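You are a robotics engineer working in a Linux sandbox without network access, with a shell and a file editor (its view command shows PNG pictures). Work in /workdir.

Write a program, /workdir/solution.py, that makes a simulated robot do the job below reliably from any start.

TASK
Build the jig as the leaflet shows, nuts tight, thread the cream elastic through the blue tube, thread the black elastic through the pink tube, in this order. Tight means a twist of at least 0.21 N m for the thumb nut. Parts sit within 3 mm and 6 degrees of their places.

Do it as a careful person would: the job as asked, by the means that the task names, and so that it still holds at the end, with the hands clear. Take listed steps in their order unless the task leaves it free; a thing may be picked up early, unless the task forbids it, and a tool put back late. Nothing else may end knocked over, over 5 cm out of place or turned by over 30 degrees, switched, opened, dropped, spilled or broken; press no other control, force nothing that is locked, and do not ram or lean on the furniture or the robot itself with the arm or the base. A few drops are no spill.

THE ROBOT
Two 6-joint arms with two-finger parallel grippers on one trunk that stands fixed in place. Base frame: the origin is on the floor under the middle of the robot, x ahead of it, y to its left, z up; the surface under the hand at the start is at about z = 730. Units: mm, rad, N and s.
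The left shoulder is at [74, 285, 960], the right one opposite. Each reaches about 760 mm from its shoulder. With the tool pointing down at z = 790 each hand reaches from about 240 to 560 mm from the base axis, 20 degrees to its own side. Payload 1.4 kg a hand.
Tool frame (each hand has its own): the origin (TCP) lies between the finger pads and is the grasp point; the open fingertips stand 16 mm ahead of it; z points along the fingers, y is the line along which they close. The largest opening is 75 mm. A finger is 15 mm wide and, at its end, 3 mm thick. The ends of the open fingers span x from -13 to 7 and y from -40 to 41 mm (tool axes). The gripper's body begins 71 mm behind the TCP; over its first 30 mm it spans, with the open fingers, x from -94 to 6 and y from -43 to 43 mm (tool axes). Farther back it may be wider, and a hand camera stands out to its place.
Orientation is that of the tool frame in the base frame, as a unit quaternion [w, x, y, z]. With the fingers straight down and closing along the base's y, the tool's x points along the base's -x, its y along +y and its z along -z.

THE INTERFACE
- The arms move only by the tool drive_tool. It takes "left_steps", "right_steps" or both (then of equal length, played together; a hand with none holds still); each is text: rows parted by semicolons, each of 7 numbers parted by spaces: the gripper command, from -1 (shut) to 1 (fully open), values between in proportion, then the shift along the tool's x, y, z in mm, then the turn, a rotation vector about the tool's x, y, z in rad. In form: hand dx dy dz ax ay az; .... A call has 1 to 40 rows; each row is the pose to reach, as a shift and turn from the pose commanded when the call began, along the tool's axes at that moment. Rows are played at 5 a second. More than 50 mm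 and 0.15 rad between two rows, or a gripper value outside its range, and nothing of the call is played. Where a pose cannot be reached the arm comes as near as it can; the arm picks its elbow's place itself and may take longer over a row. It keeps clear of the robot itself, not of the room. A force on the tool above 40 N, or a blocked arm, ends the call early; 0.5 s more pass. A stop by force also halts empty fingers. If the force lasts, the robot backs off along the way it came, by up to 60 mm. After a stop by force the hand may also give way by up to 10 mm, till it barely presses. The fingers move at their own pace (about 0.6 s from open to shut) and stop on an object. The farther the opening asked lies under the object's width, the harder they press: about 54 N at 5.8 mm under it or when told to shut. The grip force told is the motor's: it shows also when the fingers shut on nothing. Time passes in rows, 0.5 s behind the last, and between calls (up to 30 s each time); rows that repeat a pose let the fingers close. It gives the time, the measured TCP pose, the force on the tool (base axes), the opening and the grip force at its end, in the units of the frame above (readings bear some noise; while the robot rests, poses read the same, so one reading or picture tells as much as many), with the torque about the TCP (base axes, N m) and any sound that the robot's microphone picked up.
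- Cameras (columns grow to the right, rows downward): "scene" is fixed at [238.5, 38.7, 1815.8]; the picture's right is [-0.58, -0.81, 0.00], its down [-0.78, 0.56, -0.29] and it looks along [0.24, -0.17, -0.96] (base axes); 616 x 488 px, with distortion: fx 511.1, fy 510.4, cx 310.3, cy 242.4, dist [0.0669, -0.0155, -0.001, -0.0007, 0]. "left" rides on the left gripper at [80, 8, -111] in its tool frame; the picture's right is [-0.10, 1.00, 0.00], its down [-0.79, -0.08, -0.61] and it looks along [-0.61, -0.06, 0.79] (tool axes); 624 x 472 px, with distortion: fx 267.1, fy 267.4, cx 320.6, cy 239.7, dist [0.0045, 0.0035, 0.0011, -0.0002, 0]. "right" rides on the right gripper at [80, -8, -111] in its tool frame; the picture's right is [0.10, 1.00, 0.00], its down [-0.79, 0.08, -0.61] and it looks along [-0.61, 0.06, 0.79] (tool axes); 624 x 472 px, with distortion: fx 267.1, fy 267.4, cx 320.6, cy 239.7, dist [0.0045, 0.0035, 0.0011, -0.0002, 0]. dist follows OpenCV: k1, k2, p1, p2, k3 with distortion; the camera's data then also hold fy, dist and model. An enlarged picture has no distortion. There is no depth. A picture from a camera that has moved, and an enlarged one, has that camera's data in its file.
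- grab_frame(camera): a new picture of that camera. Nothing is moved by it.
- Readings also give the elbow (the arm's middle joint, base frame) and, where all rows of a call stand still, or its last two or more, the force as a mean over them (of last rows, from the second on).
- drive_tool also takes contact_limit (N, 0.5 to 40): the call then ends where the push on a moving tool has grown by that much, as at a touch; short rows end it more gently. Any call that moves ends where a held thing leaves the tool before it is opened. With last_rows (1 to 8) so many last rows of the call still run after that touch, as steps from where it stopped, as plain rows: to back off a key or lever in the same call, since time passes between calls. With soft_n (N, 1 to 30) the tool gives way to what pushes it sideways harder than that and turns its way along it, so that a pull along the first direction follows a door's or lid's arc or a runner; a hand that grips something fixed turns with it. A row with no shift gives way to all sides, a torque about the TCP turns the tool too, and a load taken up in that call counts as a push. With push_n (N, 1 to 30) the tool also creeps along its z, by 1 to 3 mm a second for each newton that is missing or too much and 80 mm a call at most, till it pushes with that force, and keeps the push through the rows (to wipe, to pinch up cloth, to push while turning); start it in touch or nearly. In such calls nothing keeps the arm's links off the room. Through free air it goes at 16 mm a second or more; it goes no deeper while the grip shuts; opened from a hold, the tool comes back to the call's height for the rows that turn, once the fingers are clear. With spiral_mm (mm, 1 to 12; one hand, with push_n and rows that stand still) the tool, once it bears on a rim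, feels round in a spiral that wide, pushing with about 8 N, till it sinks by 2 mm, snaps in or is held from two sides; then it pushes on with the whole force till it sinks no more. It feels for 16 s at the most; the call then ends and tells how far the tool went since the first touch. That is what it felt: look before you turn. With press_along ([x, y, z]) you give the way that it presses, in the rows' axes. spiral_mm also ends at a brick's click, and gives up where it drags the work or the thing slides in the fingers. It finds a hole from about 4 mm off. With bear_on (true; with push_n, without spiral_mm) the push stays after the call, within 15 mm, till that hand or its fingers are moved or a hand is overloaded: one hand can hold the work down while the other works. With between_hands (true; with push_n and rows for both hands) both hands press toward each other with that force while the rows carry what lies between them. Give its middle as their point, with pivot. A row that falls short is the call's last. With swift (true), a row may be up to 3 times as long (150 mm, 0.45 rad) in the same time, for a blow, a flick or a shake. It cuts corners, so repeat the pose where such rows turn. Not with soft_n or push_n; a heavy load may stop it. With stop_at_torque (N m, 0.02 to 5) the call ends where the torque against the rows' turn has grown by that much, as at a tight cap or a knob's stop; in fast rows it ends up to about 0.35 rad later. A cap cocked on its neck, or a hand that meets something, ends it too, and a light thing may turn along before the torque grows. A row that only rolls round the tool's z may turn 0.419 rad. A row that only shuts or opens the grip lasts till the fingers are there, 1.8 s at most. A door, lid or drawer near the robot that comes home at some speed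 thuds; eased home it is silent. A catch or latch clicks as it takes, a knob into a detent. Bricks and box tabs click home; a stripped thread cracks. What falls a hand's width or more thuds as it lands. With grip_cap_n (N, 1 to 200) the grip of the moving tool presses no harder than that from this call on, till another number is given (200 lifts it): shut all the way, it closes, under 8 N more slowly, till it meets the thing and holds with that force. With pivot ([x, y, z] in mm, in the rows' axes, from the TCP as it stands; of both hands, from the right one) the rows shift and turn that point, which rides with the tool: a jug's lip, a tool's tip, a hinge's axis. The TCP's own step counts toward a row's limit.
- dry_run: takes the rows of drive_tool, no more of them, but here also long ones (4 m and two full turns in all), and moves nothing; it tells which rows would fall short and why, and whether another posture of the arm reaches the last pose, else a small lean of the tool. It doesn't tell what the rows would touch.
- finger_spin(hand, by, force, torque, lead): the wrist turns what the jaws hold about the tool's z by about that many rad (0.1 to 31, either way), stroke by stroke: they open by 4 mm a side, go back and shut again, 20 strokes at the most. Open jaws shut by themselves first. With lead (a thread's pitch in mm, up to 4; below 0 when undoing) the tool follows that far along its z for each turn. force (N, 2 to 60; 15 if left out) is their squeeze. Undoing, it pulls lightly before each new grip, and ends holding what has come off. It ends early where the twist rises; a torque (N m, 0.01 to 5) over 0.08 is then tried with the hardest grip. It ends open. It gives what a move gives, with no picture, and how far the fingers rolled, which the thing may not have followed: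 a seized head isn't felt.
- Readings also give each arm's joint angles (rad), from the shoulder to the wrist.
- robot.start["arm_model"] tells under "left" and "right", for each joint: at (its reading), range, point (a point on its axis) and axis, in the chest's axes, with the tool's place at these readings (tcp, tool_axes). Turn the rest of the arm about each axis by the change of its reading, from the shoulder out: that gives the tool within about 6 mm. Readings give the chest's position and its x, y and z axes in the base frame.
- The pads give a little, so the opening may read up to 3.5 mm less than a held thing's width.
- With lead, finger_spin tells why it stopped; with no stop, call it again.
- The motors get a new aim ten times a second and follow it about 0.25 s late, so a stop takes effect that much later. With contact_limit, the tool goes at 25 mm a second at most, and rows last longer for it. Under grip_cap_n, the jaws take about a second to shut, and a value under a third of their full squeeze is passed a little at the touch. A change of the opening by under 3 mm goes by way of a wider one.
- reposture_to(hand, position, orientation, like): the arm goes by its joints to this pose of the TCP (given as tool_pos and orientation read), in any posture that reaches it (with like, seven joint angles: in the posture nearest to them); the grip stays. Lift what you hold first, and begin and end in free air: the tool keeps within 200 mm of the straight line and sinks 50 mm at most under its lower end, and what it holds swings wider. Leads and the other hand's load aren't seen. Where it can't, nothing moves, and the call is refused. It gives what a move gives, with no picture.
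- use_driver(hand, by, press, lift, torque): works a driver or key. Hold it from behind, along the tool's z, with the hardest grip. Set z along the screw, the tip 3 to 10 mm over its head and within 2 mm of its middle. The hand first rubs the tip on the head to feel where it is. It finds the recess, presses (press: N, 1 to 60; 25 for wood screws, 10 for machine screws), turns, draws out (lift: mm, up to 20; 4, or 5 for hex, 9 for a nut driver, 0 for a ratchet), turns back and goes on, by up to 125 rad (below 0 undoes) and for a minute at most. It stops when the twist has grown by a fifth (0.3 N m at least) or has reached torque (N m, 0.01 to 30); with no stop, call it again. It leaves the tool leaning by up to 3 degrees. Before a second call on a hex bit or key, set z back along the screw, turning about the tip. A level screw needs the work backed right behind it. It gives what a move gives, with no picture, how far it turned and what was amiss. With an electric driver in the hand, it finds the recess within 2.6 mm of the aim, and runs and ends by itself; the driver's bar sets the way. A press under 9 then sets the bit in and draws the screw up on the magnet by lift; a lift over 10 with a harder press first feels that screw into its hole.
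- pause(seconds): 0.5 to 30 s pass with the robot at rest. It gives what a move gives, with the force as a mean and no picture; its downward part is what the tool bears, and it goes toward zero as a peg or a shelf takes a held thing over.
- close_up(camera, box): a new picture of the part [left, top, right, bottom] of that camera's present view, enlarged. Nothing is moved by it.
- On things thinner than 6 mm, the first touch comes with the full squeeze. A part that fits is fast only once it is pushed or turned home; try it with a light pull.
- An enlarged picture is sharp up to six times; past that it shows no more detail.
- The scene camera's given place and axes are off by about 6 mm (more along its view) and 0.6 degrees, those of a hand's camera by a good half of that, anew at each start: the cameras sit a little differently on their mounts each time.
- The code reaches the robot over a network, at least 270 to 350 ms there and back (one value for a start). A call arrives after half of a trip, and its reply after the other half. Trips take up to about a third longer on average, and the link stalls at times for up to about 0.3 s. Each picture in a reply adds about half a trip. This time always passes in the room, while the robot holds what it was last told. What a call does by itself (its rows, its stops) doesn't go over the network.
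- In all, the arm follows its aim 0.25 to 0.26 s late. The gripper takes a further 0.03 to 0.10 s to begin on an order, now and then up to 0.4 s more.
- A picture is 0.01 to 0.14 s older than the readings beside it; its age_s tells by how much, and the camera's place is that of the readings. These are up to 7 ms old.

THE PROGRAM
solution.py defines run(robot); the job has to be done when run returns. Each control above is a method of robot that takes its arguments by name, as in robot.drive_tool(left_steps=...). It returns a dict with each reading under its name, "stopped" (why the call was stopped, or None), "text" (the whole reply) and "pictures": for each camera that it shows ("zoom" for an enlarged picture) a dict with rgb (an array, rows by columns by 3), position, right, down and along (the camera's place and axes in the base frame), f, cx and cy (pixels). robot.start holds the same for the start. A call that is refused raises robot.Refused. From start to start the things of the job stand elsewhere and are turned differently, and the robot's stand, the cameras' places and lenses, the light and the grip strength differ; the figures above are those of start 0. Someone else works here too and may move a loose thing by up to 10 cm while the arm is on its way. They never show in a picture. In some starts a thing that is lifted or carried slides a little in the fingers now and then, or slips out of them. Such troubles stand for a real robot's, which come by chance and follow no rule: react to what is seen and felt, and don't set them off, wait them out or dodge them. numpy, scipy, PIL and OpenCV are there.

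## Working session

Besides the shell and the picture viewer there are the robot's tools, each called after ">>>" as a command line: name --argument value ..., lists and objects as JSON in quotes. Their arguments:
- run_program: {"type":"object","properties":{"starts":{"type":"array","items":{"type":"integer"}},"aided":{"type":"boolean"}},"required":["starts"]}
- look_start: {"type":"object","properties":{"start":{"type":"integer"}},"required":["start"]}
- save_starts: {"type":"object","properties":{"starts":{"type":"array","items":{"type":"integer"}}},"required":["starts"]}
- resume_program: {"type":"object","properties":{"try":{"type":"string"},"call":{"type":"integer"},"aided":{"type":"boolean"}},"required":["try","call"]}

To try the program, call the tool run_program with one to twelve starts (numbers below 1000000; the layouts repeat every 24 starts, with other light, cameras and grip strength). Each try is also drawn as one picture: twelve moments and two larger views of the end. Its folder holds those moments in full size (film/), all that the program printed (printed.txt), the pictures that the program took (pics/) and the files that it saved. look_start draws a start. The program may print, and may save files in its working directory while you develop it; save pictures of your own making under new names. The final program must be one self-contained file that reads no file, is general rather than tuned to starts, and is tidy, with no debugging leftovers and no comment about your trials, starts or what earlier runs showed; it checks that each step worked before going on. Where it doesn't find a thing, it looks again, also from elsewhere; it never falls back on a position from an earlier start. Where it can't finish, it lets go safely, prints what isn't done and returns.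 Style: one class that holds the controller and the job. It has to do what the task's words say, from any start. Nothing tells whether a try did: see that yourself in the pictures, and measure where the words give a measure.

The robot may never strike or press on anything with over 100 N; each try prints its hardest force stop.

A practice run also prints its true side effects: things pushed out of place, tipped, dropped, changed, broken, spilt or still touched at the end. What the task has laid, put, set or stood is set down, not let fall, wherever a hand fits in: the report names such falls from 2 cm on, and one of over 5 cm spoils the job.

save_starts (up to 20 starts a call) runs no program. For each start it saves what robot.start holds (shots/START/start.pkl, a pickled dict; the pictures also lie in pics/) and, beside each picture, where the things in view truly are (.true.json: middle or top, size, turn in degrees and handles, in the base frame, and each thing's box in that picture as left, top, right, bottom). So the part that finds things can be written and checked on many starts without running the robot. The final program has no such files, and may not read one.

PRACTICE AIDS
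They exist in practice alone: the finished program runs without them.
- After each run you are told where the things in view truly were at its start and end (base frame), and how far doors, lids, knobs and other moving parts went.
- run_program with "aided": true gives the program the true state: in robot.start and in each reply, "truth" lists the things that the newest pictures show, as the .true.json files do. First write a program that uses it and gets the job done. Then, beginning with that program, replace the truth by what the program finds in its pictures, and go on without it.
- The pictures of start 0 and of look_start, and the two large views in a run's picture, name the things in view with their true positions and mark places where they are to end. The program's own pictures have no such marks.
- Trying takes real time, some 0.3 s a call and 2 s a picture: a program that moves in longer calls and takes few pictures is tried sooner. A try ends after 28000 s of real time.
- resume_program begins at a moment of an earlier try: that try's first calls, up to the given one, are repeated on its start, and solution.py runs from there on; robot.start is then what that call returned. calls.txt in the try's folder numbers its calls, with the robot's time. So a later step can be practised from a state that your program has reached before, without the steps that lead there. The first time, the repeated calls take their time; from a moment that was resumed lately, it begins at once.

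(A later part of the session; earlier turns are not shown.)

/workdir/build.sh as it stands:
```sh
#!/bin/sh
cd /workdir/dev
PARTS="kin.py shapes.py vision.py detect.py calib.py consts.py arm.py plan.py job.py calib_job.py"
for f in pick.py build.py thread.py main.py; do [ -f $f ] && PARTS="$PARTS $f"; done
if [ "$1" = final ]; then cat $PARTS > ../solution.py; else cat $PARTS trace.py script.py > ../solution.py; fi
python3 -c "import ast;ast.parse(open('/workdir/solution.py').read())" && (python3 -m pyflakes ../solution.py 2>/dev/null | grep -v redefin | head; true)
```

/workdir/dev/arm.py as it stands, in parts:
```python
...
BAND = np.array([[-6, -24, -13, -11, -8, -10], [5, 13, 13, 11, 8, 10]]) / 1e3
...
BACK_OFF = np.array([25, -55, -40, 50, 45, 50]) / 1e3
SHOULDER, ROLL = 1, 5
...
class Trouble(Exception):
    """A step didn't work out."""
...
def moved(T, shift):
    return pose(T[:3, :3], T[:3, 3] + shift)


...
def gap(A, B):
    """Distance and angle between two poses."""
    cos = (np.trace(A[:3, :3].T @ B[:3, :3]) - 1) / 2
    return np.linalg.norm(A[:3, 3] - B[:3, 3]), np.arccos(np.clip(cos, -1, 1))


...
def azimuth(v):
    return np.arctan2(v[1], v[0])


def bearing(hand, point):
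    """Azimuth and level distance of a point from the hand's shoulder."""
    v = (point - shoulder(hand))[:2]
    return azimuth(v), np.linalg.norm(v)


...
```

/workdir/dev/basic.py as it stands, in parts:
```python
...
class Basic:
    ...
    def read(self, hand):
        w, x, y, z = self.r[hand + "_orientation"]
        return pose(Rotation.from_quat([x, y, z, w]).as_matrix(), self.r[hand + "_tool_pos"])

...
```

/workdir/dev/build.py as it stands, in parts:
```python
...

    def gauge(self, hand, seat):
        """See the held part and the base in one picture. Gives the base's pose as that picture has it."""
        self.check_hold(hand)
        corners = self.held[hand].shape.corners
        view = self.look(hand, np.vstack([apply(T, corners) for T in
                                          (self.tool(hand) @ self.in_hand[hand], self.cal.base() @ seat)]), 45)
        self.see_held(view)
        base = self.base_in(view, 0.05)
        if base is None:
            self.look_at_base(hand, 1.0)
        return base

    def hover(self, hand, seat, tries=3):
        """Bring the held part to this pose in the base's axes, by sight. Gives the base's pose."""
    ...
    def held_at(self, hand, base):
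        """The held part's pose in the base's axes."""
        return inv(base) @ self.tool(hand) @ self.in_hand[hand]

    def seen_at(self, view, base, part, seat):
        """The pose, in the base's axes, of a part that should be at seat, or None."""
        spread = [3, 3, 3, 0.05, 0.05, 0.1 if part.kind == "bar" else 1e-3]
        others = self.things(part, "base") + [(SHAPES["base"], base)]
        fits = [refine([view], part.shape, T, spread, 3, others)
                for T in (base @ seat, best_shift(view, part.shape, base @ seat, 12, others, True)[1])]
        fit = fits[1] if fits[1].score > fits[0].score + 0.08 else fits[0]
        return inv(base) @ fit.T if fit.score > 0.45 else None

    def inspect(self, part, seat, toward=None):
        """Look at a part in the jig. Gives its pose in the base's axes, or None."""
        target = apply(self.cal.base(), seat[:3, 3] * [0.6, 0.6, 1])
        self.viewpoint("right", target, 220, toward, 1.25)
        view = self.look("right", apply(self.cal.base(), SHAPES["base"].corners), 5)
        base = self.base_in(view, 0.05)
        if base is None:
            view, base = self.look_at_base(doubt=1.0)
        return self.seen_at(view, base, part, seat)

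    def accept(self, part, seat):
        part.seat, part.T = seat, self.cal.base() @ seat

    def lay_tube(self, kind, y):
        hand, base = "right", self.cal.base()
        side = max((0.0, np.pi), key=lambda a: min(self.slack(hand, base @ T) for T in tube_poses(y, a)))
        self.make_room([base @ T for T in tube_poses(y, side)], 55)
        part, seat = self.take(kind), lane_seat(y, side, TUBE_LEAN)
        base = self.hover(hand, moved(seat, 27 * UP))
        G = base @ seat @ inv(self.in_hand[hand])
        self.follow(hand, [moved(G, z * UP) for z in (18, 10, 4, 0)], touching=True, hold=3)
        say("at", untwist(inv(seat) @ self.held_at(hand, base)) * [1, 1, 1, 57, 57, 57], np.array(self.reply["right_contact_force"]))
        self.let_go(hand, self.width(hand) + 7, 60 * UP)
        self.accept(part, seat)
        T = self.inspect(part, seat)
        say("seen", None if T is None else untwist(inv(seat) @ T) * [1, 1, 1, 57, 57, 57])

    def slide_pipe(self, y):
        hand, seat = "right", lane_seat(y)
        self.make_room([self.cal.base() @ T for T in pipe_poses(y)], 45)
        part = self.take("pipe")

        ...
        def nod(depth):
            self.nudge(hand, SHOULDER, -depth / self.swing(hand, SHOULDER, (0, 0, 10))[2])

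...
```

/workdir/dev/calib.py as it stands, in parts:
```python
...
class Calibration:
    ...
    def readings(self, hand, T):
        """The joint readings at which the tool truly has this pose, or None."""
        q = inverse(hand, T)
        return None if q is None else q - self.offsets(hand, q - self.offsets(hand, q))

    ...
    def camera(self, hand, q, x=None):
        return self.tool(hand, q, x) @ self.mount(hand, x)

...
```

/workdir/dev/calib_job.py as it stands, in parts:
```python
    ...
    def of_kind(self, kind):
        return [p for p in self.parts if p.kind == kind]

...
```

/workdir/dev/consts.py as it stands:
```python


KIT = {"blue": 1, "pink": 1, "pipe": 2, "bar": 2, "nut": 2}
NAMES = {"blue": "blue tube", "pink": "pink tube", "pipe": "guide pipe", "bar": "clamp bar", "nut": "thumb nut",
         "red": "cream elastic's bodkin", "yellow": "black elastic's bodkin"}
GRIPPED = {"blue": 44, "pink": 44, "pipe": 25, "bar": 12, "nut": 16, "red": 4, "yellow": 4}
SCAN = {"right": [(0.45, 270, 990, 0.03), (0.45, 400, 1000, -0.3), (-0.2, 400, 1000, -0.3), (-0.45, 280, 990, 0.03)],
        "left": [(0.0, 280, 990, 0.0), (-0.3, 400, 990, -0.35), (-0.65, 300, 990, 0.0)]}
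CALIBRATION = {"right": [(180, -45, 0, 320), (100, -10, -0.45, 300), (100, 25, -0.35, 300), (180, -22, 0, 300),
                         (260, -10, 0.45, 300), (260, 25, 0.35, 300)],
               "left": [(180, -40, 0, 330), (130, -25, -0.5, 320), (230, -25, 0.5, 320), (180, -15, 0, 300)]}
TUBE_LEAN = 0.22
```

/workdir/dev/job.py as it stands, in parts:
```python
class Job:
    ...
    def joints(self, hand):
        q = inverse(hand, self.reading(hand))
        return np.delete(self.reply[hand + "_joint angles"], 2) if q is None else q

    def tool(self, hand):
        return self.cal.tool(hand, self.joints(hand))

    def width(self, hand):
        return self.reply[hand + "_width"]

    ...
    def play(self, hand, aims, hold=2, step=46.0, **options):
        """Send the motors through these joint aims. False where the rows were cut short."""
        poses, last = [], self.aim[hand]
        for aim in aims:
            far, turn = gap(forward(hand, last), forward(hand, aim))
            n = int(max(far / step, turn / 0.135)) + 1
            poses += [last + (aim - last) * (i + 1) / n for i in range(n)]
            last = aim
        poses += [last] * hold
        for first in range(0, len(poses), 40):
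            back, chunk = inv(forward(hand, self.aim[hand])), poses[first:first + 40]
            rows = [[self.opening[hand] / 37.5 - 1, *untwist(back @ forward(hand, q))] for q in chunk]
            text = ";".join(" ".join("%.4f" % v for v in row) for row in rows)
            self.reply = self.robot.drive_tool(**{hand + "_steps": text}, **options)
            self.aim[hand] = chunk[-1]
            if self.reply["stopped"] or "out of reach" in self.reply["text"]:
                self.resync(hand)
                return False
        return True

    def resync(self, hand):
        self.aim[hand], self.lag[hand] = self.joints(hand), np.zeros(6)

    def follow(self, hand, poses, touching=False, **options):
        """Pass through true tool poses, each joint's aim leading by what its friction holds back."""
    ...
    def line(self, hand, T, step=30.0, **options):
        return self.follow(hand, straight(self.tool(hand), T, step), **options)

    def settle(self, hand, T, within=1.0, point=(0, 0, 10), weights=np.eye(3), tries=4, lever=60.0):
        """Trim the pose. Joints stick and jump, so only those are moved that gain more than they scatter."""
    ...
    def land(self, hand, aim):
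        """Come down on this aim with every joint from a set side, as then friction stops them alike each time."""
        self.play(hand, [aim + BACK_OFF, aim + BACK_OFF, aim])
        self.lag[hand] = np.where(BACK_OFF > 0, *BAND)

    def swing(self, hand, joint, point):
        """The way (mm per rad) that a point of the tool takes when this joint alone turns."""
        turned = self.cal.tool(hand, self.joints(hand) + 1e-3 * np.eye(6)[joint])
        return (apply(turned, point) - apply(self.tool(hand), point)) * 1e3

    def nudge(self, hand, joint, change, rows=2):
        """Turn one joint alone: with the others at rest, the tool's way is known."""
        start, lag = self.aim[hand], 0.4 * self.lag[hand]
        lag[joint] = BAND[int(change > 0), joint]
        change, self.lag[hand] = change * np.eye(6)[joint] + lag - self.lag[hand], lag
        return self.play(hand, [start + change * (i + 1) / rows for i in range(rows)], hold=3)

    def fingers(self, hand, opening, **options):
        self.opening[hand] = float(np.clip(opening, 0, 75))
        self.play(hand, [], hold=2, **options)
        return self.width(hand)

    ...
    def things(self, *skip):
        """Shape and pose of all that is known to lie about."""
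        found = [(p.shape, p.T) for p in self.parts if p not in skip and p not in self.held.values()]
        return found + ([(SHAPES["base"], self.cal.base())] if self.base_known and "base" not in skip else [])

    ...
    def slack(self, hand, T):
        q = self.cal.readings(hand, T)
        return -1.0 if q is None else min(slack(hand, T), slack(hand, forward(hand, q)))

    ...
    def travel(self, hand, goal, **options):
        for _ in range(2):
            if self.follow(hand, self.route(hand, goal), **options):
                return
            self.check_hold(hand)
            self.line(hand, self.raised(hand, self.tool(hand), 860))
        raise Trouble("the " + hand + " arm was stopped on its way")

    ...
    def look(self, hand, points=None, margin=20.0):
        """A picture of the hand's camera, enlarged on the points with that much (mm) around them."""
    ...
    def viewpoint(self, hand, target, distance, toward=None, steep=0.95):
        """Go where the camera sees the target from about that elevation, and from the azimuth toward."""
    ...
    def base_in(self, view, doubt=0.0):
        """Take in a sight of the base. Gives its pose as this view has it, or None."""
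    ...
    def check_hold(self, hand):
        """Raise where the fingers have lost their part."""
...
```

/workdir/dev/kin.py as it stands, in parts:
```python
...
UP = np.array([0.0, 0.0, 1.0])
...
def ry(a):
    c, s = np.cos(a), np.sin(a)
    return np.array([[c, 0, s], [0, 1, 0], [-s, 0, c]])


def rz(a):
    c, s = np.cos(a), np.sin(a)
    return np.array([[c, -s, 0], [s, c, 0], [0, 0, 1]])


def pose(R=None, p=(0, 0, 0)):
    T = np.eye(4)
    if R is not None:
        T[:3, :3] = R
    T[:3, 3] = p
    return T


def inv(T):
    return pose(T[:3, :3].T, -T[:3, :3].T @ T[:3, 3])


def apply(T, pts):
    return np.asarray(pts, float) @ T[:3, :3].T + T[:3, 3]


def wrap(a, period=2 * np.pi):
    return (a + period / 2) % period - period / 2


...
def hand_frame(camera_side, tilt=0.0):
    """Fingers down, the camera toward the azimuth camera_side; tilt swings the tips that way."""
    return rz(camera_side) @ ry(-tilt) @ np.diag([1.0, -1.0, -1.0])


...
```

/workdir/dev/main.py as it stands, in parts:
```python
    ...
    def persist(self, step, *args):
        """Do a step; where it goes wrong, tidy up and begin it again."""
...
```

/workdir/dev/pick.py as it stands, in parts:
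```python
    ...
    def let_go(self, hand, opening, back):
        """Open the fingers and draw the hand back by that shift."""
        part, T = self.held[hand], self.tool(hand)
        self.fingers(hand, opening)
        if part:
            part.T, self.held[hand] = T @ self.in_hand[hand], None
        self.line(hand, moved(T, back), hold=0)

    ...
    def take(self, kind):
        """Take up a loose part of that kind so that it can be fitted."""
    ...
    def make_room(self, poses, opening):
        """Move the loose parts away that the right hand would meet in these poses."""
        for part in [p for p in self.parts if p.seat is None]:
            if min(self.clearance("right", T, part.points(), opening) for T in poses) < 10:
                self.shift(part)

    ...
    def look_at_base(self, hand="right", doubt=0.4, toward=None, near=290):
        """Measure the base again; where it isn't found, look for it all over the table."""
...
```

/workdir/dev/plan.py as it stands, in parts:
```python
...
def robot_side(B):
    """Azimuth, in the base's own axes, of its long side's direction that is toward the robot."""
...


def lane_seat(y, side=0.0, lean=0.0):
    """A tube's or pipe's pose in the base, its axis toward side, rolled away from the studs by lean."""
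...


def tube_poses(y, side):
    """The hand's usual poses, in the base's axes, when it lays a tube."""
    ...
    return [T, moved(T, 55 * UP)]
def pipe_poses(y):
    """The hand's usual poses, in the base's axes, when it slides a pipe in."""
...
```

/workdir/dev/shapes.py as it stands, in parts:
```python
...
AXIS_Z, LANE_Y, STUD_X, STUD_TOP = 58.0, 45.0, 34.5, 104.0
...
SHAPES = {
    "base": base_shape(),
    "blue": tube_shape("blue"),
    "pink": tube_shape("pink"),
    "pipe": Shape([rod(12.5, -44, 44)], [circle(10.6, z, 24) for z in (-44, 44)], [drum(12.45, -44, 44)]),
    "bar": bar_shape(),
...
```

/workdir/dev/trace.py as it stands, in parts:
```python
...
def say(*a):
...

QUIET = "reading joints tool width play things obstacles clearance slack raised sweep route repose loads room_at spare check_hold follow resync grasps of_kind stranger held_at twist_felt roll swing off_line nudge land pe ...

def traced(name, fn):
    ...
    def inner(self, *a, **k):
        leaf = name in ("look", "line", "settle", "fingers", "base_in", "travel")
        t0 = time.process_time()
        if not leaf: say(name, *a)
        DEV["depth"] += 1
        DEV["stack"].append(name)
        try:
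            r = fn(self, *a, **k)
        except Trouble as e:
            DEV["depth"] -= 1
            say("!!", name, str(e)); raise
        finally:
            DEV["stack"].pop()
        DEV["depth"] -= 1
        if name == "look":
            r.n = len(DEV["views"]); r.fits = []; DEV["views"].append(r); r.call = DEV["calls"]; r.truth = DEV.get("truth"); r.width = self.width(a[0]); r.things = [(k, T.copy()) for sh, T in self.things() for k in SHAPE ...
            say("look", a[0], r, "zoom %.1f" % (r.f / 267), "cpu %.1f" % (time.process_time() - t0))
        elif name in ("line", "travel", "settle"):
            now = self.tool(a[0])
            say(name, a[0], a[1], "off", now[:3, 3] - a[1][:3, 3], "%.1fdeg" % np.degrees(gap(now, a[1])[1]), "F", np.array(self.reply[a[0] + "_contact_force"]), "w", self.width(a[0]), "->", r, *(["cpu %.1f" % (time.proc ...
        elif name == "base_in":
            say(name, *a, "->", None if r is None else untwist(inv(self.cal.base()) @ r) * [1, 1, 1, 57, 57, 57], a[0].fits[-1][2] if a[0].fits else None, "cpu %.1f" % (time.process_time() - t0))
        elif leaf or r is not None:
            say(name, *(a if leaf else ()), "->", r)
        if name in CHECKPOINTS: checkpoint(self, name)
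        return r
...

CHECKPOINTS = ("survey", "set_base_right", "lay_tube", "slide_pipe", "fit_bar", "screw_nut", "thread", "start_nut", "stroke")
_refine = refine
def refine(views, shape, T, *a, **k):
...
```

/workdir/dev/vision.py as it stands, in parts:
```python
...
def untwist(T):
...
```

View /workdir/tmp/m.png

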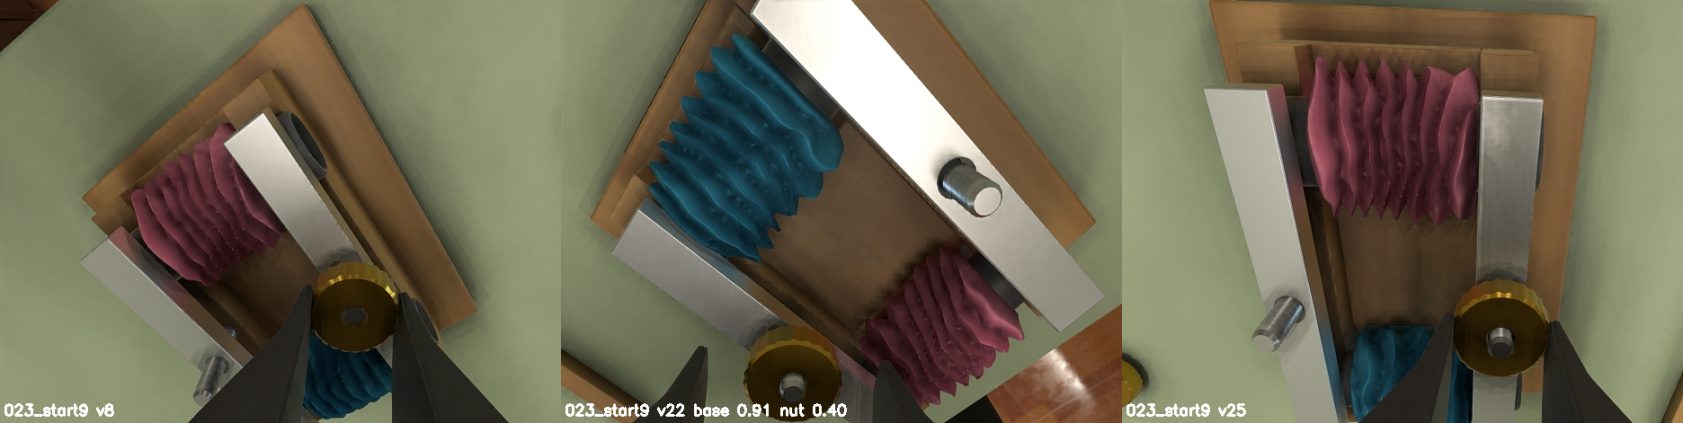

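```bash
cd /workdir && python3 - <<'EOF'
p='/workdir/dev/build.py'; s=open(p).read()
a=s.index("    def seen_at(self")
s=s[:a]+'''    def seen_at(self, view, base, part, seat):
        """The pose, in the base's axes, of a part that should be at seat, or None."""
        spread, offsets = SEAT_SEARCH[part.kind]
        others = self.things(part, "base") + [(SHAPES["base"], base)]
        fits = [refine([view], part.shape, base @ seat @ pose(None, [0, 0, z]), spread, 2.5, others) for z in offsets]
        fit = max(fits, key=lambda f: f.score)
        say("seen_at", fit.score, fit.count, untwist(inv(seat) @ inv(base) @ fit.T) * [1, 1, 1, 57, 57, 57])
        return inv(base) @ fit.T if fit.score > 0.5 else None

    def inspect(self, part, seat):
        """Look at a part in the jig. Gives its pose in the base's axes; raises where it isn't near its seat."""
        for turn, steep in ((0, 1.2), (1.0, 1.0), (-1.0, 1.0)):
            target = apply(self.cal.base(), seat[:3, 3] * [0.6, 0.6, 1])
            self.viewpoint("right", target, 220, bearing("right", target)[0] + np.pi + turn, steep)
            view = self.look("right", apply(self.cal.base(), SHAPES["base"].corners), 5)
            base = self.base_in(view, 0.05)
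            if base is None:
                view, base = self.look_at_base(doubt=1.0)
            T = self.seen_at(view, base, part, seat)
            if T is not None:
                return T
        part.seat = None
        raise Trouble("the " + NAMES[part.kind] + " isn't seen in its place")

    def confirm(self, part, seat):
        """Take the part as fitted where it is seen to sit right, else as loose."""
        T = self.inspect(part, seat)
        far, turn = gap(T, seat)
        if far > 2.6 or turn > 0.08:
            part.seat, part.T = None, self.cal.base() @ T
            raise Trouble("the " + NAMES[part.kind] + " doesn't sit right")
        self.accept(part, T if part.kind == "bar" else seat)

    def accept(self, part, seat):
        part.seat, part.T = seat, self.cal.base() @ seat

    def seated(self, kind, seat):
        """The part of that kind that has been put at or near this seat, or None."""
        return next((p for p in self.of_kind(kind) if p.seat is not None and gap(p.seat, seat)[0] < 30), None)

    def lower(self, hand, base, seat, heights):
        """Lower the held part through these heights over its seat. Gives the height that it is left at."""
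        G = base @ seat @ inv(self.in_hand[hand])
        self.follow(hand, [moved(G, z * UP) for z in heights], touching=True, hold=3)
        for _ in range(2):
            height = self.held_at(hand, base)[2, 3] - seat[2, 3]
            if height > 1.5 and self.reply[hand + "_contact_force"][2] < 4:
                self.nod(hand, min(height, 4) + 1)
        self.check_hold(hand)
        say("lowered", self.held_at(hand, base)[:3, 3] - seat[:3, 3], np.array(self.reply[hand + "_contact_force"]))
        return self.held_at(hand, base)[2, 3] - seat[2, 3]

    def lay_tube(self, kind, y):
        hand, base = "right", self.cal.base()
        side = max((0.0, np.pi), key=lambda a: min(self.slack(hand, base @ T) for T in tube_poses(y, a)))
        seat = lane_seat(y, side, TUBE_LEAN)
        part = self.seated(kind, seat)
        if part is None:
            self.make_room([base @ T for T in tube_poses(y, side)], 55)
            part = self.take(kind)
            for _ in range(4):
                base = self.hover(hand, moved(seat, 28 * UP))
                if self.lower(hand, base, seat, (18, 10, 4, 0)) < 3.5:
                    break
                self.line(hand, moved(self.tool(hand), 25 * UP))
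            else:
                raise Trouble("the " + NAMES[kind] + " didn't go into its trough")
            self.let_go(hand, self.width(hand) + 7, 60 * UP)
            self.accept(part, seat)
        self.confirm(part, seat)

    def enter_tube(self, hand, y):
        """Slide the held pipe into the tube as far as the fingers allow. Gives the base's pose, or None."""

        def at(front, high, pitch=0.0):
            return pose(ry(-pitch), [front, y, AXIS_Z + high]) @ pose(lane_seat(y)[:3, :3], [-44, 0, 0])

        def go(*stops, **options):
            self.follow(hand, [base @ at(*s) @ inv(self.in_hand[hand]) for s in stops], touching=True, hold=3, **options)

        def front():
            say("front", apply(self.held_at(hand, base), [0, 0, 44]) - [0, y, AXIS_Z], self.held_at(hand, base)[:3, 2] * 57, base[:3, :3].T @ self.reply["right_contact_force"])
            return apply(self.held_at(hand, base), [0, 0, 44])[0]

        base = self.hover(hand, at(-34, 15))
        go((-34, 7), (-33, 0))
        self.settle(hand, base @ at(-32, 0) @ inv(self.in_hand[hand]), 1.0, apply(self.in_hand[hand], [0, 0, 44]), tries=2)
        for stops, least in (([], -45), ([(-24, -0.5), (-12, 0)], -18), ([(0, 3, 0.02), (14, 6, 0.04), (31, 6, 0.04)], 26)):
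            for again in range(3):
                if stops:
                    go(*stops[-1 if again else 0:], contact_limit=10)
                seen = self.gauge(hand, at(least + 10, 0), False)
                base = base if seen is None else seen
                if front() > least:
                    break
            else:
                go((min(front(), -24), 1), (-36, 2), (-38, 18))
                return None
        go((31, 0))
        return base

    def push_pipe(self, hand, y):
        """Push the pipe's end flush with the rail, with the flat of the shut fingers."""
        above, behind, home = (pose(hand_frame(0), [x, y, z]) for x, z in ((-82, 100), (-80, 54), (-48.5, 54)))
        self.opening[hand], base = 0.0, self.cal.base()
        self.travel(hand, base @ above)
        self.line(hand, base @ behind)
        base = self.base_in(self.look(hand, apply(base, SHAPES["base"].corners)), 0.05)
        if base is not None:
            self.line(hand, base @ home, step=8, touching=True, hold=3)
            self.follow(hand, [base @ moved(home, [-12, 0, 0])], hold=0)
        self.line(hand, self.cal.base() @ above, hold=0)

    def slide_pipe(self, y):
        hand, seat = "right", lane_seat(y)
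        part = self.seated("pipe", seat)
        if part is None:
            self.make_room([self.cal.base() @ T for T in pipe_poses(y)], 45)
            part = self.take("pipe")
            base = next((b for b in (self.enter_tube(hand, y) for _ in range(4)) if b is not None), None)
            if base is None:
                raise Trouble("the guide pipe didn't go into its tube")
            self.let_go(hand, self.width(hand) + 12, 45 * UP - 8 * base[:3, 0])
            self.accept(part, moved(seat, [-13, 0, 0]))
        for _ in range(4):
            self.push_pipe(hand, y)
            self.accept(part, moved(seat, [self.inspect(part, seat)[0, 3], 0, 0]))
            if abs(part.seat[0, 3]) < 2.2:
                return
        raise Trouble("the guide pipe couldn't be pushed home")

    def off_line(self, hand, base, over, way):
        """Where the held part would pass over's level, moved along way: x and y of the tool; and its height."""
        off = (self.tool(hand) @ self.in_hand[hand] - base @ over)[:3, 3]
        return np.r_[(off - way * off[2] / way[2]) @ self.tool(hand)[:3, :2], off[2]]

    def aim_at_stud(self, hand, base, over, aside):
        """Land, by sight, where a nod of the arm brings the held part to over, and aside (mm) along the tool's x."""
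        aim = None
        for attempt in range(10):
            fall = self.swing(hand, SHOULDER, self.in_hand[hand][:3, 3])
            G = base @ over @ inv(self.in_hand[hand])
            goal = self.cal.readings(hand, moved(G, 5 * fall / fall[2] + aside * G[:3, 0]))
            if aim is None:
                aim = goal + np.where(BACK_OFF > 0, *BAND)
            else:
                aim = aim + (0.9 if attempt == 1 else 0.55) * (goal - self.joints(hand))
            self.land(hand, aim)
            base = self.gauge(hand, over)
            if base is None:
                base, aim = self.hover(hand, moved(over, 14 * UP), 0), None
                continue
            x, y, height = self.off_line(hand, base, over, fall)
            say("landed", x - aside, y, height)
            if abs(x - aside) < 0.6 + 0.08 * attempt and abs(y) < 2.5 and 0.5 < height < 11:
                if abs(y) > 0.3:
                    self.nudge(hand, ROLL, -y / (self.swing(hand, ROLL, self.in_hand[hand][:3, 3]) @ G[:3, 1]))
                return base
        raise Trouble("the " + NAMES[self.held[hand].kind] + " couldn't be aimed at its stud")

    def set_on_stud(self, hand, seat, half):
        """Get the stud into the held part's hole; half is half the part's height. Gives the base's pose."""
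        over, aside = pose(seat[:3, :3], [*seat[:2, 3], STUD_TOP + half]), 0.0

        def height():
            return self.held_at(hand, base)[2, 3] - over[2, 3]

        for dither in (0, 0, 0.7, -0.7, 0, 1.4, -1.4, 0):
            base = self.aim_at_stud(hand, self.hover(hand, moved(over, 14 * UP), 0), over, aside + dither)
            self.nod(hand, height() + 8)
            if height() > -5:
                self.nod(hand, 3)
            for sweep in (0.035, -0.07, 0.035):
                if height() > -5:
                    self.nudge(hand, ROLL, sweep, 5)
                    say("swept", height(), np.array(self.reply[hand + "_contact_force"]))
            base = self.gauge(hand, over, False)
            if base is not None:
                sight = (self.tool(hand) @ self.in_hand[hand] - self.cal.camera(hand, self.joints(hand)))[:3, 3]
                say("result", self.off_line(hand, base, over, UP), self.off_line(hand, base, over, sight))
                if height() < -4 and np.hypot(*self.off_line(hand, base, over, UP)[:2]) < 3:
                    return base
                aside = np.clip(aside + 0.7 * (dither - self.off_line(hand, base, over, sight)[0]), -2.5, 2.5)
            self.line(hand, moved(self.tool(hand), 26 * UP), step=9)
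        raise Trouble("the " + NAMES[self.held[hand].kind] + " didn't go on its stud")

    def fit_bar(self, x):
        hand, seat = "right", pose(hand_frame(robot_side(self.cal.base())), [x, 0, 76.5])
        part = self.seated("bar", seat)
        if part is None:
            part = self.take("bar")
            base = self.set_on_stud(hand, seat, 6)
            self.lower(hand, base, seat, (18, 10, 4, -2))
            self.let_go(hand, self.width(hand) + 8, 50 * UP)
            self.accept(part, seat)
        self.confirm(part, seat)

    def stroke(self, hand, start, span):
        """Roll the gripped nut on from the tool pose start. True once it is tight."""

        def turned():
            return wrap(azimuth(start[:3, 0]) - azimuth(self.tool(hand)[:3, 0]) - span / 2) + span / 2

        for _ in range(8):
            angle, felt = turned(), []
            if angle > span - 0.15:
                break
            rolls = np.linspace(angle, span, int((span - angle) / 0.13) + 2)[1:]
            if self.follow(hand, [start @ pose(rz(a)) for a in rolls], touching=True, stop_at_torque=0.25):
                break
            angle = turned()
            while angle < span and (len(felt) < 3 or max(felt[-2:]) > 0.13):
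                angle += 0.06
                self.lag[hand], aim = np.zeros(6), self.cal.readings(hand, start @ pose(rz(angle)))
                self.play(hand, [aim], hold=3)
                felt.append(self.reply[hand + "_moment"][2])
                say("felt", angle, turned(), felt[-1])
                if len(felt) > 2 and min(felt[-3:]) > TIGHT:
                    return True
        return False

    def run_down(self, hand, part):
        """Turn the nut down its stud, stroke by stroke, till it is tight."""
        for _ in range(22):
            grip = np.r_[part.seat[:2, 3], 104.5]
            centre = apply(self.cal.base(), grip)
            G = pose(hand_frame(bearing(hand, centre)[0] + np.pi), centre)
            reach = [a for a in np.arange(-16, 17) * 0.11 if self.slack(hand, G @ pose(rz(a))) > 0.08]
            if len(reach) < 8:
                raise Trouble("the thumb nut is out of reach")
            self.opening[hand] = 54.0
            if gap(self.tool(hand), G)[0] > 15:
                self.travel(hand, moved(G, 35 * UP))
                self.line(hand, G)
            now = wrap(azimuth(G[:3, 0]) - azimuth(self.tool(hand)[:3, 0]))
            self.follow(hand, [G @ pose(rz(a)) for a in np.linspace(now, reach[0], int(abs(now - reach[0]) / 0.13) + 2)])
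            base = self.base_in(self.look(hand, apply(self.cal.base(), SHAPES["base"].corners), 0), 0.05)
            G = pose(G[:3, :3] @ rz(reach[0]), apply(self.cal.base() if base is None else base, grip))
            if self.settle(hand, G, 2.2, tries=2) > 6:
                continue
            if abs(self.fingers(hand, 0) - 29) > 5:
                self.fingers(hand, 54)
                raise Trouble("the thumb nut isn't between the fingers")
            tight = self.stroke(hand, self.tool(hand), reach[-1] - reach[0])
            self.fingers(hand, 54)
            if tight:
                return self.line(hand, moved(self.tool(hand), 45 * UP), hold=0)
        raise Trouble("the thumb nut didn't get tight")

    def screw_nut(self, x):
        hand = "right"
        seat = pose(hand_frame(robot_side(self.cal.base())) @ ry(np.pi), [x, 0, 89.7])
        part = self.seated("nut", seat)
        if part is None:
            part = self.take("nut")
            self.lower(hand, self.set_on_stud(hand, seat, 8), moved(seat, 7 * UP), (5, 1, -2))
            self.fingers(hand, 54)
            self.held[hand] = None
            self.accept(part, seat)
        else:
            self.inspect(part, seat)
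        self.run_down(hand, part)
        if self.inspect(part, seat)[2, 3] > seat[2, 3] + 2.2:
            raise Trouble("the thumb nut isn't down on its bar")
'''
s=s.replace('''    def gauge(self, hand, seat):
        """See the held part and the base in one picture. Gives the base's pose as that picture has it."""''','''    def gauge(self, hand, seat, free=True):
        """See the held part and the base in one picture. Gives the base's pose as that picture has it, or None;
        a hand that is free to move then goes to find the base."""''')
s=s.replace("        if base is None:\n            self.look_at_base(hand, 1.0)\n        return base","        if base is None and free:\n            self.look_at_base(hand, 1.0)\n        return base")
open(p,'w').write(s)

p='/workdir/dev/job.py'; s=open(p).read()
s=s.replace('''                self.resync(hand)
                return False''','''                self.resync(hand)
                self.check_hold(hand)
                return False''')
s=s.replace('''                return
            self.check_hold(hand)
''','''                return
''')
s=s.replace('''    def fingers(self''','''    def nod(self, hand, depth):
        self.nudge(hand, SHOULDER, -depth / self.swing(hand, SHOULDER, (0, 0, 10))[2])

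    def fingers(self''')
open(p,'w').write(s)
p='/workdir/dev/consts.py'; s=open(p).read()
s+='''TIGHT = 0.33  # N m as read, which holds up to 0.1 N m of the wrist's own friction
SEAT_SEARCH = {"blue": ([1.5, 1.5, 2, 0.03, 0.03, 1e-3], (0,)), "pink": ([1.5, 1.5, 2, 0.03, 0.03, 1e-3], (0,)),
               "pipe": ([0.8, 0.8, 2, 0.01, 0.01, 1e-3], (0, 3, -3, -6, -9, -12, -15)),
               "bar": ([0.8, 0.8, 1.5, 0.02, 0.02, 0.1], (0, -3, -7, -12, -18)),
               "nut": ([0.3, 0.3, 1.2, 0.005, 0.005, 1e-3], (0, 2.5, 5, 7.5))}
'''
open(p,'w').write(s)
p='/workdir/dev/trace.py'; s=open(p).read()
s=s.replace('"screw_nut", "thread", "start_nut", "stroke")','"screw_nut", "thread")').replace("twist_felt roll swing","seated nod swing")
open(p,'w').write(s)
EOF
cat > dev/script_main.py <<'EOF'

RESUME = "016_start9/state_243.pkl"


def script(job, resumed):
    steps = [(job.survey,), (job.set_base_right,), (job.lay_tube, "blue", -LANE_Y), (job.lay_tube, "pink", LANE_Y),
             (job.slide_pipe, -LANE_Y), (job.slide_pipe, LANE_Y), (job.fit_bar, STUD_X), (job.fit_bar, -STUD_X),
             (job.screw_nut, STUD_X), (job.screw_nut, -STUD_X)]
    for step in steps[2 + sum(p.seat is not None for p in job.parts) if resumed else 0:]:
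        job.persist(*step)
EOF
cp dev/script_main.py dev/script.py; ./build.sh; grep -n "self.lag\[hand\], aim" dev/build.py
```

```text
267:                self.lag[hand], aim = np.zeros(6), self.cal.readings(hand, start @ pose(rz(angle)))
```

```bash
cd /workdir && python3 - <<'EOF'
p='/workdir/dev/build.py'; s=open(p).read()
s=s.replace('''                self.lag[hand], aim = np.zeros(6), self.cal.readings(hand, start @ pose(rz(angle)))
                self.play(hand, [aim], hold=3)
''','''                self.follow(hand, [start @ pose(rz(angle))], touching=True, hold=3)
''')
open(p,'w').write(s)
EOF
./build.sh
cat > dev/sum.py <<'EOF'
"""sum.py runprefix: short account of each try's log"""
import sys,glob,re
for d in sorted(glob.glob('/workdir/runs/%s*'%sys.argv[1])):
    try: L=open(d+'/log.txt').read().split('\n')
    except Exception: continue
    print('==',d.split('/')[-1], ' '.join('%s@%s/%s'%(l.split()[3][:5],l.split()[0].split('.')[0],l.split()[4]) for l in L if 'CHECKPOINT' in l), [l.split('END')[1][:9] for l in L if ' END ' in l])
    last=None
    for i,l in enumerate(L):
        if '!!' in l:
            m=l.split('!!')[1].split(' ',2)
            if m[2]!=last or '!!' not in L[i-1]: print('   ',l[:12],m[1],m[2])
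            last=m[2]
        elif l.startswith('Traceback'): print('   ','\n    '.join(x for x in L[i:i+60] if x and not x.startswith(' ') and 'Traceback' not in x and ' #' not in x[:12])[:300]); print('   ',[x.strip()[-40:] for x in L[i:i+60] if x.startswith('  File') and 'inner' not in x][-3:])
        elif 'TEXT' in l and 'torque grew' not in l and 'left the tool' not in l: print('   ',re.sub(r' +',' ',l)[:170])
EOF
```

```text
(no output)
```

>>> run_program --starts '[0,1,2,3,4,5]'

```text
start 0: the program ran to its end; ended at 549 s after 269 calls; force stops 0; side effects: none; picture: runs/026_start0/film.png
truly, at the start (base frame, mm): jig base middle [534.0, -174.0, 782.0], turned -151.0 degrees; bunched blue tube middle [587.0, -451.0, 754.0], turned -43.0 degrees; guide pipe middle [247.0, -346.0, 774.0], turned -130.0 degrees; clamp bar middle [340.0, -414.0, 736.0], turned -99.0 degrees; bunched pink tube middle [327.0, -129.0, 754.0], turned -94.0 degrees; guide pipe middle [534.0, -318.0, 774.0], turned -155.0 degrees; clamp bar middle [311.0, -485.0, 736.0], turned 121.0 degrees; thumb nut middle [442.0, -593.0, 738.0], turned -88.0 degrees; thumb nut middle [408.0, -327.0, 738.0], turned 112.0 degrees; cream elastic middle [367.0, 186.0, 732.0]; blue tube top [587.0, -451.0, 754.0], turned -43.0 degrees; black elastic middle [459.0, 275.0, 731.0]; pink tube top [327.0, -129.0, 754.0], turned -94.0 degrees; bodkin middle [303.0, 64.0, 732.0], turned -108.0 degrees; bodkin middle [461.0, 136.0, 732.0], turned -80.0 degrees
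truly, at the end (base frame, mm): jig base middle [464.0, -123.0, 782.0], turned -86.0 degrees; bunched blue tube middle [509.0, -119.0, 788.0], turned -176.0 degrees; guide pipe middle [419.0, -125.0, 788.0], turned -176.0 degrees; clamp bar middle [462.0, -89.0, 806.0], turned -86.0 degrees; bunched pink tube middle [419.0, -124.0, 787.0], turned -176.0 degrees; guide pipe middle [509.0, -119.0, 788.0], turned -176.0 degrees; clamp bar middle [314.0, -497.0, 736.0], turned 49.0 degrees; thumb nut middle [442.0, -593.0, 738.0], turned -88.0 degrees; thumb nut middle [408.0, -327.0, 738.0], turned 112.0 degrees; cream elastic middle [367.0, 186.0, 732.0]; blue tube top [509.0, -119.0, 788.0], turned -176.0 degrees; black elastic middle [459.0, 275.0, 731.0]; pink tube top [419.0, -124.0, 787.0], turned -176.0 degrees; bodkin middle [461.0, 136.0, 732.0], turned -80.0 degrees; bodkin middle [303.0, 64.0, 732.0], turned -108.0 degrees

start 1: the program ran to its end; ended at 1831 s after 951 calls; force stops 0; side effects: none; picture: runs/026_start1/film.png
truly, at the start (base frame, mm): jig base middle [516.0, -152.0, 782.0], turned 83.0 degrees; bunched blue tube middle [399.0, -437.0, 754.0], turned 166.0 degrees; guide pipe middle [517.0, -313.0, 774.0], turned 157.0 degrees; clamp bar middle [705.0, -375.0, 736.0], turned -150.0 degrees; bunched pink tube middle [432.0, -343.0, 754.0], turned -30.0 degrees; guide pipe middle [417.0, -574.0, 774.0], turned -44.0 degrees; clamp bar middle [594.0, -488.0, 736.0], turned -68.0 degrees; thumb nut middle [682.0, -133.0, 738.0], turned 172.0 degrees; thumb nut middle [608.0, -302.0, 738.0], turned 50.0 degrees; cream elastic middle [421.0, 253.0, 732.0]; blue tube top [399.0, -437.0, 754.0], turned 166.0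 degrees; black elastic middle [600.0, 189.0, 732.0]; pink tube top [432.0, -343.0, 754.0], turned -30.0 degrees; bodkin middle [410.0, 115.0, 732.0], turned -85.0 degrees; bodkin middle [559.0, 56.0, 732.0], turned -98.0 degrees
truly, at the end (base frame, mm): jig base middle [397.0, -179.0, 782.0], turned 86.0 degrees; bunched blue tube middle [441.0, -181.0, 788.0], turned -4.0 degrees; guide pipe middle [352.0, -175.0, 787.0], turned -4.0 degrees; clamp bar middle [395.0, -214.0, 806.0], turned -94.0 degrees; bunched pink tube middle [352.0, -174.0, 788.0], turned 176.0 degrees; guide pipe middle [442.0, -181.0, 787.0], turned -4.0 degrees; clamp bar middle [400.0, -145.0, 805.0], turned -94.0 degrees; thumb nut middle [479.0, -368.0, 738.0], turned -134.0 degrees; thumb nut middle [399.0, -145.0, 819.0], turned -176.0 degrees; cream elastic middle [421.0, 253.0, 732.0]; blue tube top [441.0, -181.0, 788.0], turned -4.0 degrees; black elastic middle [600.0, 189.0, 732.0]; pink tube top [352.0, -174.0, 788.0], turned 176.0 degrees; bodkin middle [410.0, 115.0, 732.0], turned -85.0 degrees; bodkin middle [559.0, 56.0, 732.0], turned -98.0 degrees

start 2: the program ran to its end; ended at 1419 s after 639 calls; force stops 0; side effects: none; picture: runs/026_start2/film.png
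truly, at the start (base frame, mm): jig base middle [571.0, -138.0, 782.0], turned 11.0 degrees; bunched blue tube middle [548.0, -446.0, 754.0], turned -93.0 degrees; guide pipe middle [348.0, -274.0, 774.0], turned 97.0 degrees; clamp bar middle [386.0, -441.0, 736.0], turned -171.0 degrees; bunched pink tube middle [555.0, -328.0, 754.0], turned 9.0 degrees; guide pipe middle [470.0, -403.0, 774.0], turned 106.0 degrees; clamp bar middle [442.0, -289.0, 736.0], turned 127.0 degrees; thumb nut middle [323.0, -65.0, 738.0], turned 99.0 degrees; thumb nut middle [371.0, -594.0, 738.0], turned 152.0 degrees; cream elastic middle [427.0, 233.0, 730.0]; blue tube top [548.0, -446.0, 754.0], turned -93.0 degrees; black elastic middle [484.0, 213.0, 732.0]; pink tube top [555.0, -328.0, 754.0], turned 9.0 degrees; bodkin middle [372.0, 106.0, 732.0], turned -104.0 degrees; bodkin middle [474.0, 75.0, 743.0], turned -85.0 degrees
truly, at the end (base frame, mm): jig base middle [456.0, -157.0, 782.0], turned 94.0 degrees; bunched blue tube middle [501.0, -152.0, 788.0], turned -176.0 degrees; guide pipe middle [501.0, -153.0, 787.0], turned -176.0 degrees; clamp bar middle [458.0, -192.0, 805.0], turned -86.0 degrees; bunched pink tube middle [412.0, -159.0, 788.0], turned 4.0 degrees; guide pipe middle [411.0, -160.0, 787.0], turned -176.0 degrees; clamp bar middle [453.0, -124.0, 805.0], turned 94.0 degrees; thumb nut middle [454.0, -123.0, 819.0], turned -99.0 degrees; thumb nut middle [459.0, -192.0, 819.0], turned -19.0 degrees; cream elastic middle [427.0, 233.0, 730.0]; blue tube top [501.0, -152.0, 788.0], turned -176.0 degrees; black elastic middle [484.0, 213.0, 732.0]; pink tube top [412.0, -159.0, 788.0], turned 4.0 degrees; bodkin middle [474.0, 75.0, 743.0],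 turned -85.0 degrees; bodkin middle [372.0, 106.0, 732.0], turned -104.0 degrees; leaflet middle [819.0, -112.0, 863.0], turned -94.0 degrees

start 3: the program ran to its end; ended at 1487 s after 670 calls; force stops 0; side effects: none; picture: runs/026_start3/film.png
truly, at the start (base frame, mm): jig base middle [548.0, -140.0, 782.0], turned -90.0 degrees; bunched blue tube middle [362.0, -124.0, 754.0], turned -165.0 degrees; guide pipe middle [664.0, -516.0, 774.0], turned -163.0 degrees; clamp bar middle [538.0, -296.0, 736.0], turned -80.0 degrees; bunched pink tube middle [374.0, -339.0, 754.0], turned 128.0 degrees; guide pipe middle [342.0, -444.0, 774.0], turned 17.0 degrees; clamp bar middle [379.0, -566.0, 736.0], turned -37.0 degrees; thumb nut middle [683.0, -263.0, 738.0], turned -35.0 degrees; thumb nut middle [350.0, -261.0, 738.0], turned 105.0 degrees; cream elastic middle [431.0, 220.0, 732.0]; blue tube top [362.0, -124.0, 754.0], turned -165.0 degrees; black elastic middle [536.0, 233.0, 732.0]; pink tube top [374.0, -339.0, 754.0], turned 128.0 degrees; bodkin middle [395.0, 86.0, 732.0], turned -95.0 degrees; bodkin middle [590.0, 106.0, 732.0], turned -57.0 degrees
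truly, at the end (base frame, mm): jig base middle [381.0, -206.0, 782.0], turned -83.0 degrees; bunched blue tube middle [336.0, -212.0, 788.0], turned 7.0 degrees; guide pipe middle [426.0, -201.0, 787.0], turned 7.0 degrees; clamp bar middle [377.0, -172.0, 805.0], turned -82.0 degrees; bunched pink tube middle [426.0, -201.0, 788.0], turned 7.0 degrees; guide pipe middle [337.0, -213.0, 787.0], turned -173.0 degrees; clamp bar middle [385.0, -241.0, 805.0], turned 98.0 degrees; thumb nut middle [376.0, -171.0, 819.0], turned -110.0 degrees; thumb nut middle [385.0, -240.0, 819.0], turned -65.0 degrees; cream elastic middle [431.0, 220.0, 732.0]; blue tube top [336.0, -212.0, 788.0], turned 7.0 degrees; black elastic middle [536.0, 233.0, 732.0]; pink tube top [426.0, -201.0, 788.0], turned 7.0 degrees; bodkin middle [395.0, 86.0, 732.0], turned -95.0 degrees; bodkin middle [590.0, 106.0, 732.0], turned -57.0 degrees

start 4: the program ran to its end; ended at 896 s after 412 calls; force stops 0; side effects: none; picture: runs/026_start4/film.png
truly, at the start (base frame, mm): jig base middle [542.0, -175.0, 782.0], turned -105.0 degrees; bunched blue tube middle [299.0, -341.0, 754.0], turned -57.0 degrees; guide pipe middle [446.0, -338.0, 774.0], turned -127.0 degrees; clamp bar middle [277.0, -170.0, 736.0], turned 169.0 degrees; bunched pink tube middle [352.0, -594.0, 754.0], turned -79.0 degrees; guide pipe middle [272.0, -268.0, 774.0], turned -5.0 degrees; clamp bar middle [565.0, -412.0, 736.0], turned 90.0 degrees; thumb nut middle [710.0, -283.0, 738.0], turned 94.0 degrees; thumb nut middle [377.0, -87.0, 738.0], turned 161.0 degrees; cream elastic middle [347.0, 293.0, 726.0]; blue tube top [299.0, -341.0, 754.0], turned -57.0 degrees; black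 elastic middle [518.0, 236.0, 732.0]; pink tube top [352.0, -594.0, 754.0], turned -79.0 degrees; bodkin middle [334.0, 157.0, 740.0], turned -87.0 degrees; bodkin middle [491.0, 99.0, 732.0], turned -92.0 degrees
truly, at the end (base frame, mm): jig base middle [376.0, -152.0, 782.0], turned 74.0 degrees; bunched blue tube middle [418.0, -166.0, 788.0], turned 164.0 degrees; guide pipe middle [333.0, -138.0, 788.0], turned 164.0 degrees; clamp bar middle [385.0, -118.0, 806.0], turned 69.0 degrees; bunched pink tube middle [333.0, -139.0, 787.0], turned -16.0 degrees; guide pipe middle [419.0, -163.0, 788.0], turned 164.0 degrees; clamp bar middle [367.0, -186.0, 806.0], turned 73.0 degrees; thumb nut middle [710.0, -283.0, 738.0], turned 94.0 degrees; thumb nut middle [385.0, -119.0, 826.0], turned 139.0 degrees; cream elastic middle [347.0, 293.0, 726.0]; blue tube top [418.0, -166.0, 788.0], turned 164.0 degrees; black elastic middle [518.0, 236.0, 732.0]; pink tube top [333.0, -139.0, 787.0], turned -16.0 degrees; bodkin middle [334.0, 157.0, 740.0], turned -87.0 degrees; bodkin middle [491.0, 99.0, 732.0], turned -92.0 degrees

start 5: the program ran to its end; ended at 595 s after 322 calls; force stops 0; side effects: none; picture: runs/026_start5/film.png
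truly, at the start (base frame, mm): jig base middle [427.0, -220.0, 782.0], turned -75.0 degrees; bunched blue tube middle [574.0, -617.0, 754.0], turned -112.0 degrees; guide pipe middle [694.0, -333.0, 774.0], turned 129.0 degrees; clamp bar middle [398.0, -519.0, 736.0], turned -58.0 degrees; bunched pink tube middle [692.0, -494.0, 754.0], turned 137.0 degrees; guide pipe middle [469.0, -359.0, 774.0], turned 56.0 degrees; clamp bar middle [272.0, -274.0, 736.0], turned -1.0 degrees; thumb nut middle [309.0, -404.0, 738.0], turned -157.0 degrees; thumb nut middle [365.0, -403.0, 738.0], turned 163.0 degrees; cream elastic middle [385.0, 185.0, 732.0]; blue tube top [574.0, -617.0, 754.0], turned -112.0 degrees; black elastic middle [514.0, 168.0, 732.0]; pink tube top [692.0, -494.0, 754.0], turned 137.0 degrees; bodkin middle [367.0, 47.0, 732.0], turned -87.0 degrees; bodkin middle [501.0, 30.0, 732.0], turned -88.0 degrees
truly, at the end (base frame, mm): jig base middle [427.0, -221.0, 782.0], turned -75.0 degrees; bunched blue tube middle [383.0, -231.0, 788.0], turned 15.0 degrees; guide pipe middle [471.0, -208.0, 788.0], turned -165.0 degrees; clamp bar middle [398.0, -519.0, 736.0], turned -58.0 degrees; bunched pink tube middle [471.0, -209.0, 787.0], turned -165.0 degrees; guide pipe middle [386.0, -238.0, 788.0], turned 15.0 degrees; clamp bar middle [436.0, -254.0, 806.0], turned -73.0 degrees; thumb nut middle [309.0, -404.0, 738.0], turned -157.0 degrees; thumb nut middle [365.0, -403.0, 738.0], turned 163.0 degrees; cream elastic middle [385.0, 185.0, 732.0]; blue tube top [383.0, -231.0, 788.0], turned 15.0 degrees; black elastic middle [514.0, 168.0, 732.0]; pink tube top [471.0, -209.0, 787.0], turned -165.0 degrees; bodkin middle [501.0, 30.0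, 732.0], turned -88.0 degrees; bodkin middle [367.0, 47.0, 732.0], turned -87.0 degrees; leaflet middle [725.0, 4.0, 863.0], turned -79.0 degrees
```

```bash
cd /workdir && python3 dev/sum.py 026
```

```text
== 026_start0 surve@65/23 set_b@92/34 lay_t@143/57 lay_t@182/77 slide@268/119 slide@352/161 fit_b@413/198 [' cpu 71 b']
     426.2 #203  travel no clear way for the right arm
     452.5 #217  travel no clear way for the right arm
     474.4 #229  travel no clear way for the right arm
     499.0 #243  travel no clear way for the right arm
     517.6 #253  travel no clear way for the right arm
     537.7 #264  travel no clear way for the right arm
    <run_path>.Trouble: no clear way for the right arm
    ['File "solution.py", line 1744, in hover', 'File "solution.py", line 1173, in travel', 'File "solution.py", line 1168, in route']
== 026_start1 surve@64/23 set_b@88/34 lay_t@131/53 lay_t@169/71 slide@226/102 slide@284/131 fit_b@351/169 fit_b@417/206 screw@725/317 [' cpu 225 ']
     908.4 #419  aim_at_stud the thumb nut couldn't be aimed at its stud
    1071.7 #514  aim_at_stud the thumb nut couldn't be aimed at its stud
    1244.2 #614  aim_at_stud the thumb nut couldn't be aimed at its stud
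    1465.9 #741  aim_at_stud the thumb nut couldn't be aimed at its stud
    1647.6 #845  aim_at_stud the thumb nut couldn't be aimed at its stud
    1821.0 #946  aim_at_stud the thumb nut couldn't be aimed at its stud
    <run_path>.Trouble: the thumb nut couldn't be aimed at its stud
    ['e "solution.py", line 2015, in screw_nut', '"solution.py", line 1929, in set_on_stud', '"solution.py", line 1919, in aim_at_stud']
== 026_start2 surve@65/23 set_b@140/45 lay_t@188/67 lay_t@242/93 slide@327/137 slide@382/166 fit_b@458/209 fit_b@765/398 screw@1083/515 screw@1418/639 [' cpu 120 ']
     496.1 #229  confirm the clamp bar doesn't sit right
     721.0 #370  set_on_stud the clamp bar didn't go on its stud
== 026_start3 surve@63/23 set_b@149/54 lay_t@191/70 lay_t@236/92 slide@303/125 slide@370/158 fit_b@533/245 fit_b@880/455 screw@1171/557 screw@1486/670 [' cpu 132 ']
     387.1 #165  travel no clear way for the right arm
     411.1 #176  travel no clear way for the right arm
     431.6 #187  travel no clear way for the right arm
     453.4 #198  travel no clear way for the right arm
     475.6 #210  travel no clear way for the right arm
     749.1 #377  set_on_stud the clamp bar didn't go on its stud
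     818.9 #418  confirm the clamp bar doesn't sit right
== 026_start4 surve@62/23 set_b@183/58 lay_t@229/80 lay_t@265/97 slide@351/144 slide@410/176 fit_b@511/225 fit_b@597/271 [' cpu 214 ']
     433.6 #185 TEXT drive_tool right hand out of reach, approached as far as the arm can: row 15 (row 15: the arm would meet the robot's body; short by 31.0 mm and 0.0 rad)
     436.5 #187 TEXT drive_tool right hand out of reach, approached as far as the arm can: row 2 (row 2: the arm would meet the robot's body; short by 13.0 mm and 0.0 rad)
     438.2 #188  travel the right arm was stopped on its way
     441.6 #190 TEXT drive_tool right hand out of reach, approached as far as the arm can: row 4 (row 4: the arm would meet the robot's body; short by 8.0 mm and 0.0 rad)
     444.6 #192 TEXT drive_tool right hand out of reach, approached as far as the arm can: row 2 (row 2: the arm would meet the robot's body; short by 14.0 mm and 0.0 rad)
     446.2 #193  travel the right arm was stopped on its way
     451.4 #194 TEXT drive_tool heard: thud
     471.3 #207  search the clamp bar wasn't where it had been
     536.1 #239  search the clamp bar wasn't where it had been
     684.5 #320  screw_nut the thumb nut isn't down on its bar
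     762.6 #356  locate_base the base wasn't found
     800.5 #370  locate_base the base wasn't found
     832.0 #384  locate_base the base wasn't found
     863.4 #398  locate_base the base wasn't found
     895.2 #412  locate_base the base wasn't found
    <run_path>.Trouble: the base wasn't found
    ['ile "solution.py", line 1778, in inspect', 'solution.py", line 1647, in look_at_base', '"solution.py", line 1368, in locate_base']
== 026_start5 surve@66/23 set_b@66/23 lay_t@107/41 lay_t@150/60 slide@207/90 slide@271/123 [' cpu 61 b']
     310.0 #145  confirm the clamp bar doesn't sit right
     372.6 #183  pick the clamp bar couldn't be taken up
     426.0 #216  pick the clamp bar couldn't be taken up
     484.6 #253  pick the clamp bar couldn't be taken up
     542.0 #289  pick the clamp bar couldn't be taken up
     595.3 #322  pick the clamp bar couldn't be taken up
    <run_path>.Trouble: the clamp bar couldn't be taken up
    ['ile "solution.py", line 1951, in fit_bar', 'File "solution.py", line 1584, in take', 'File "solution.py", line 1506, in pick']
```

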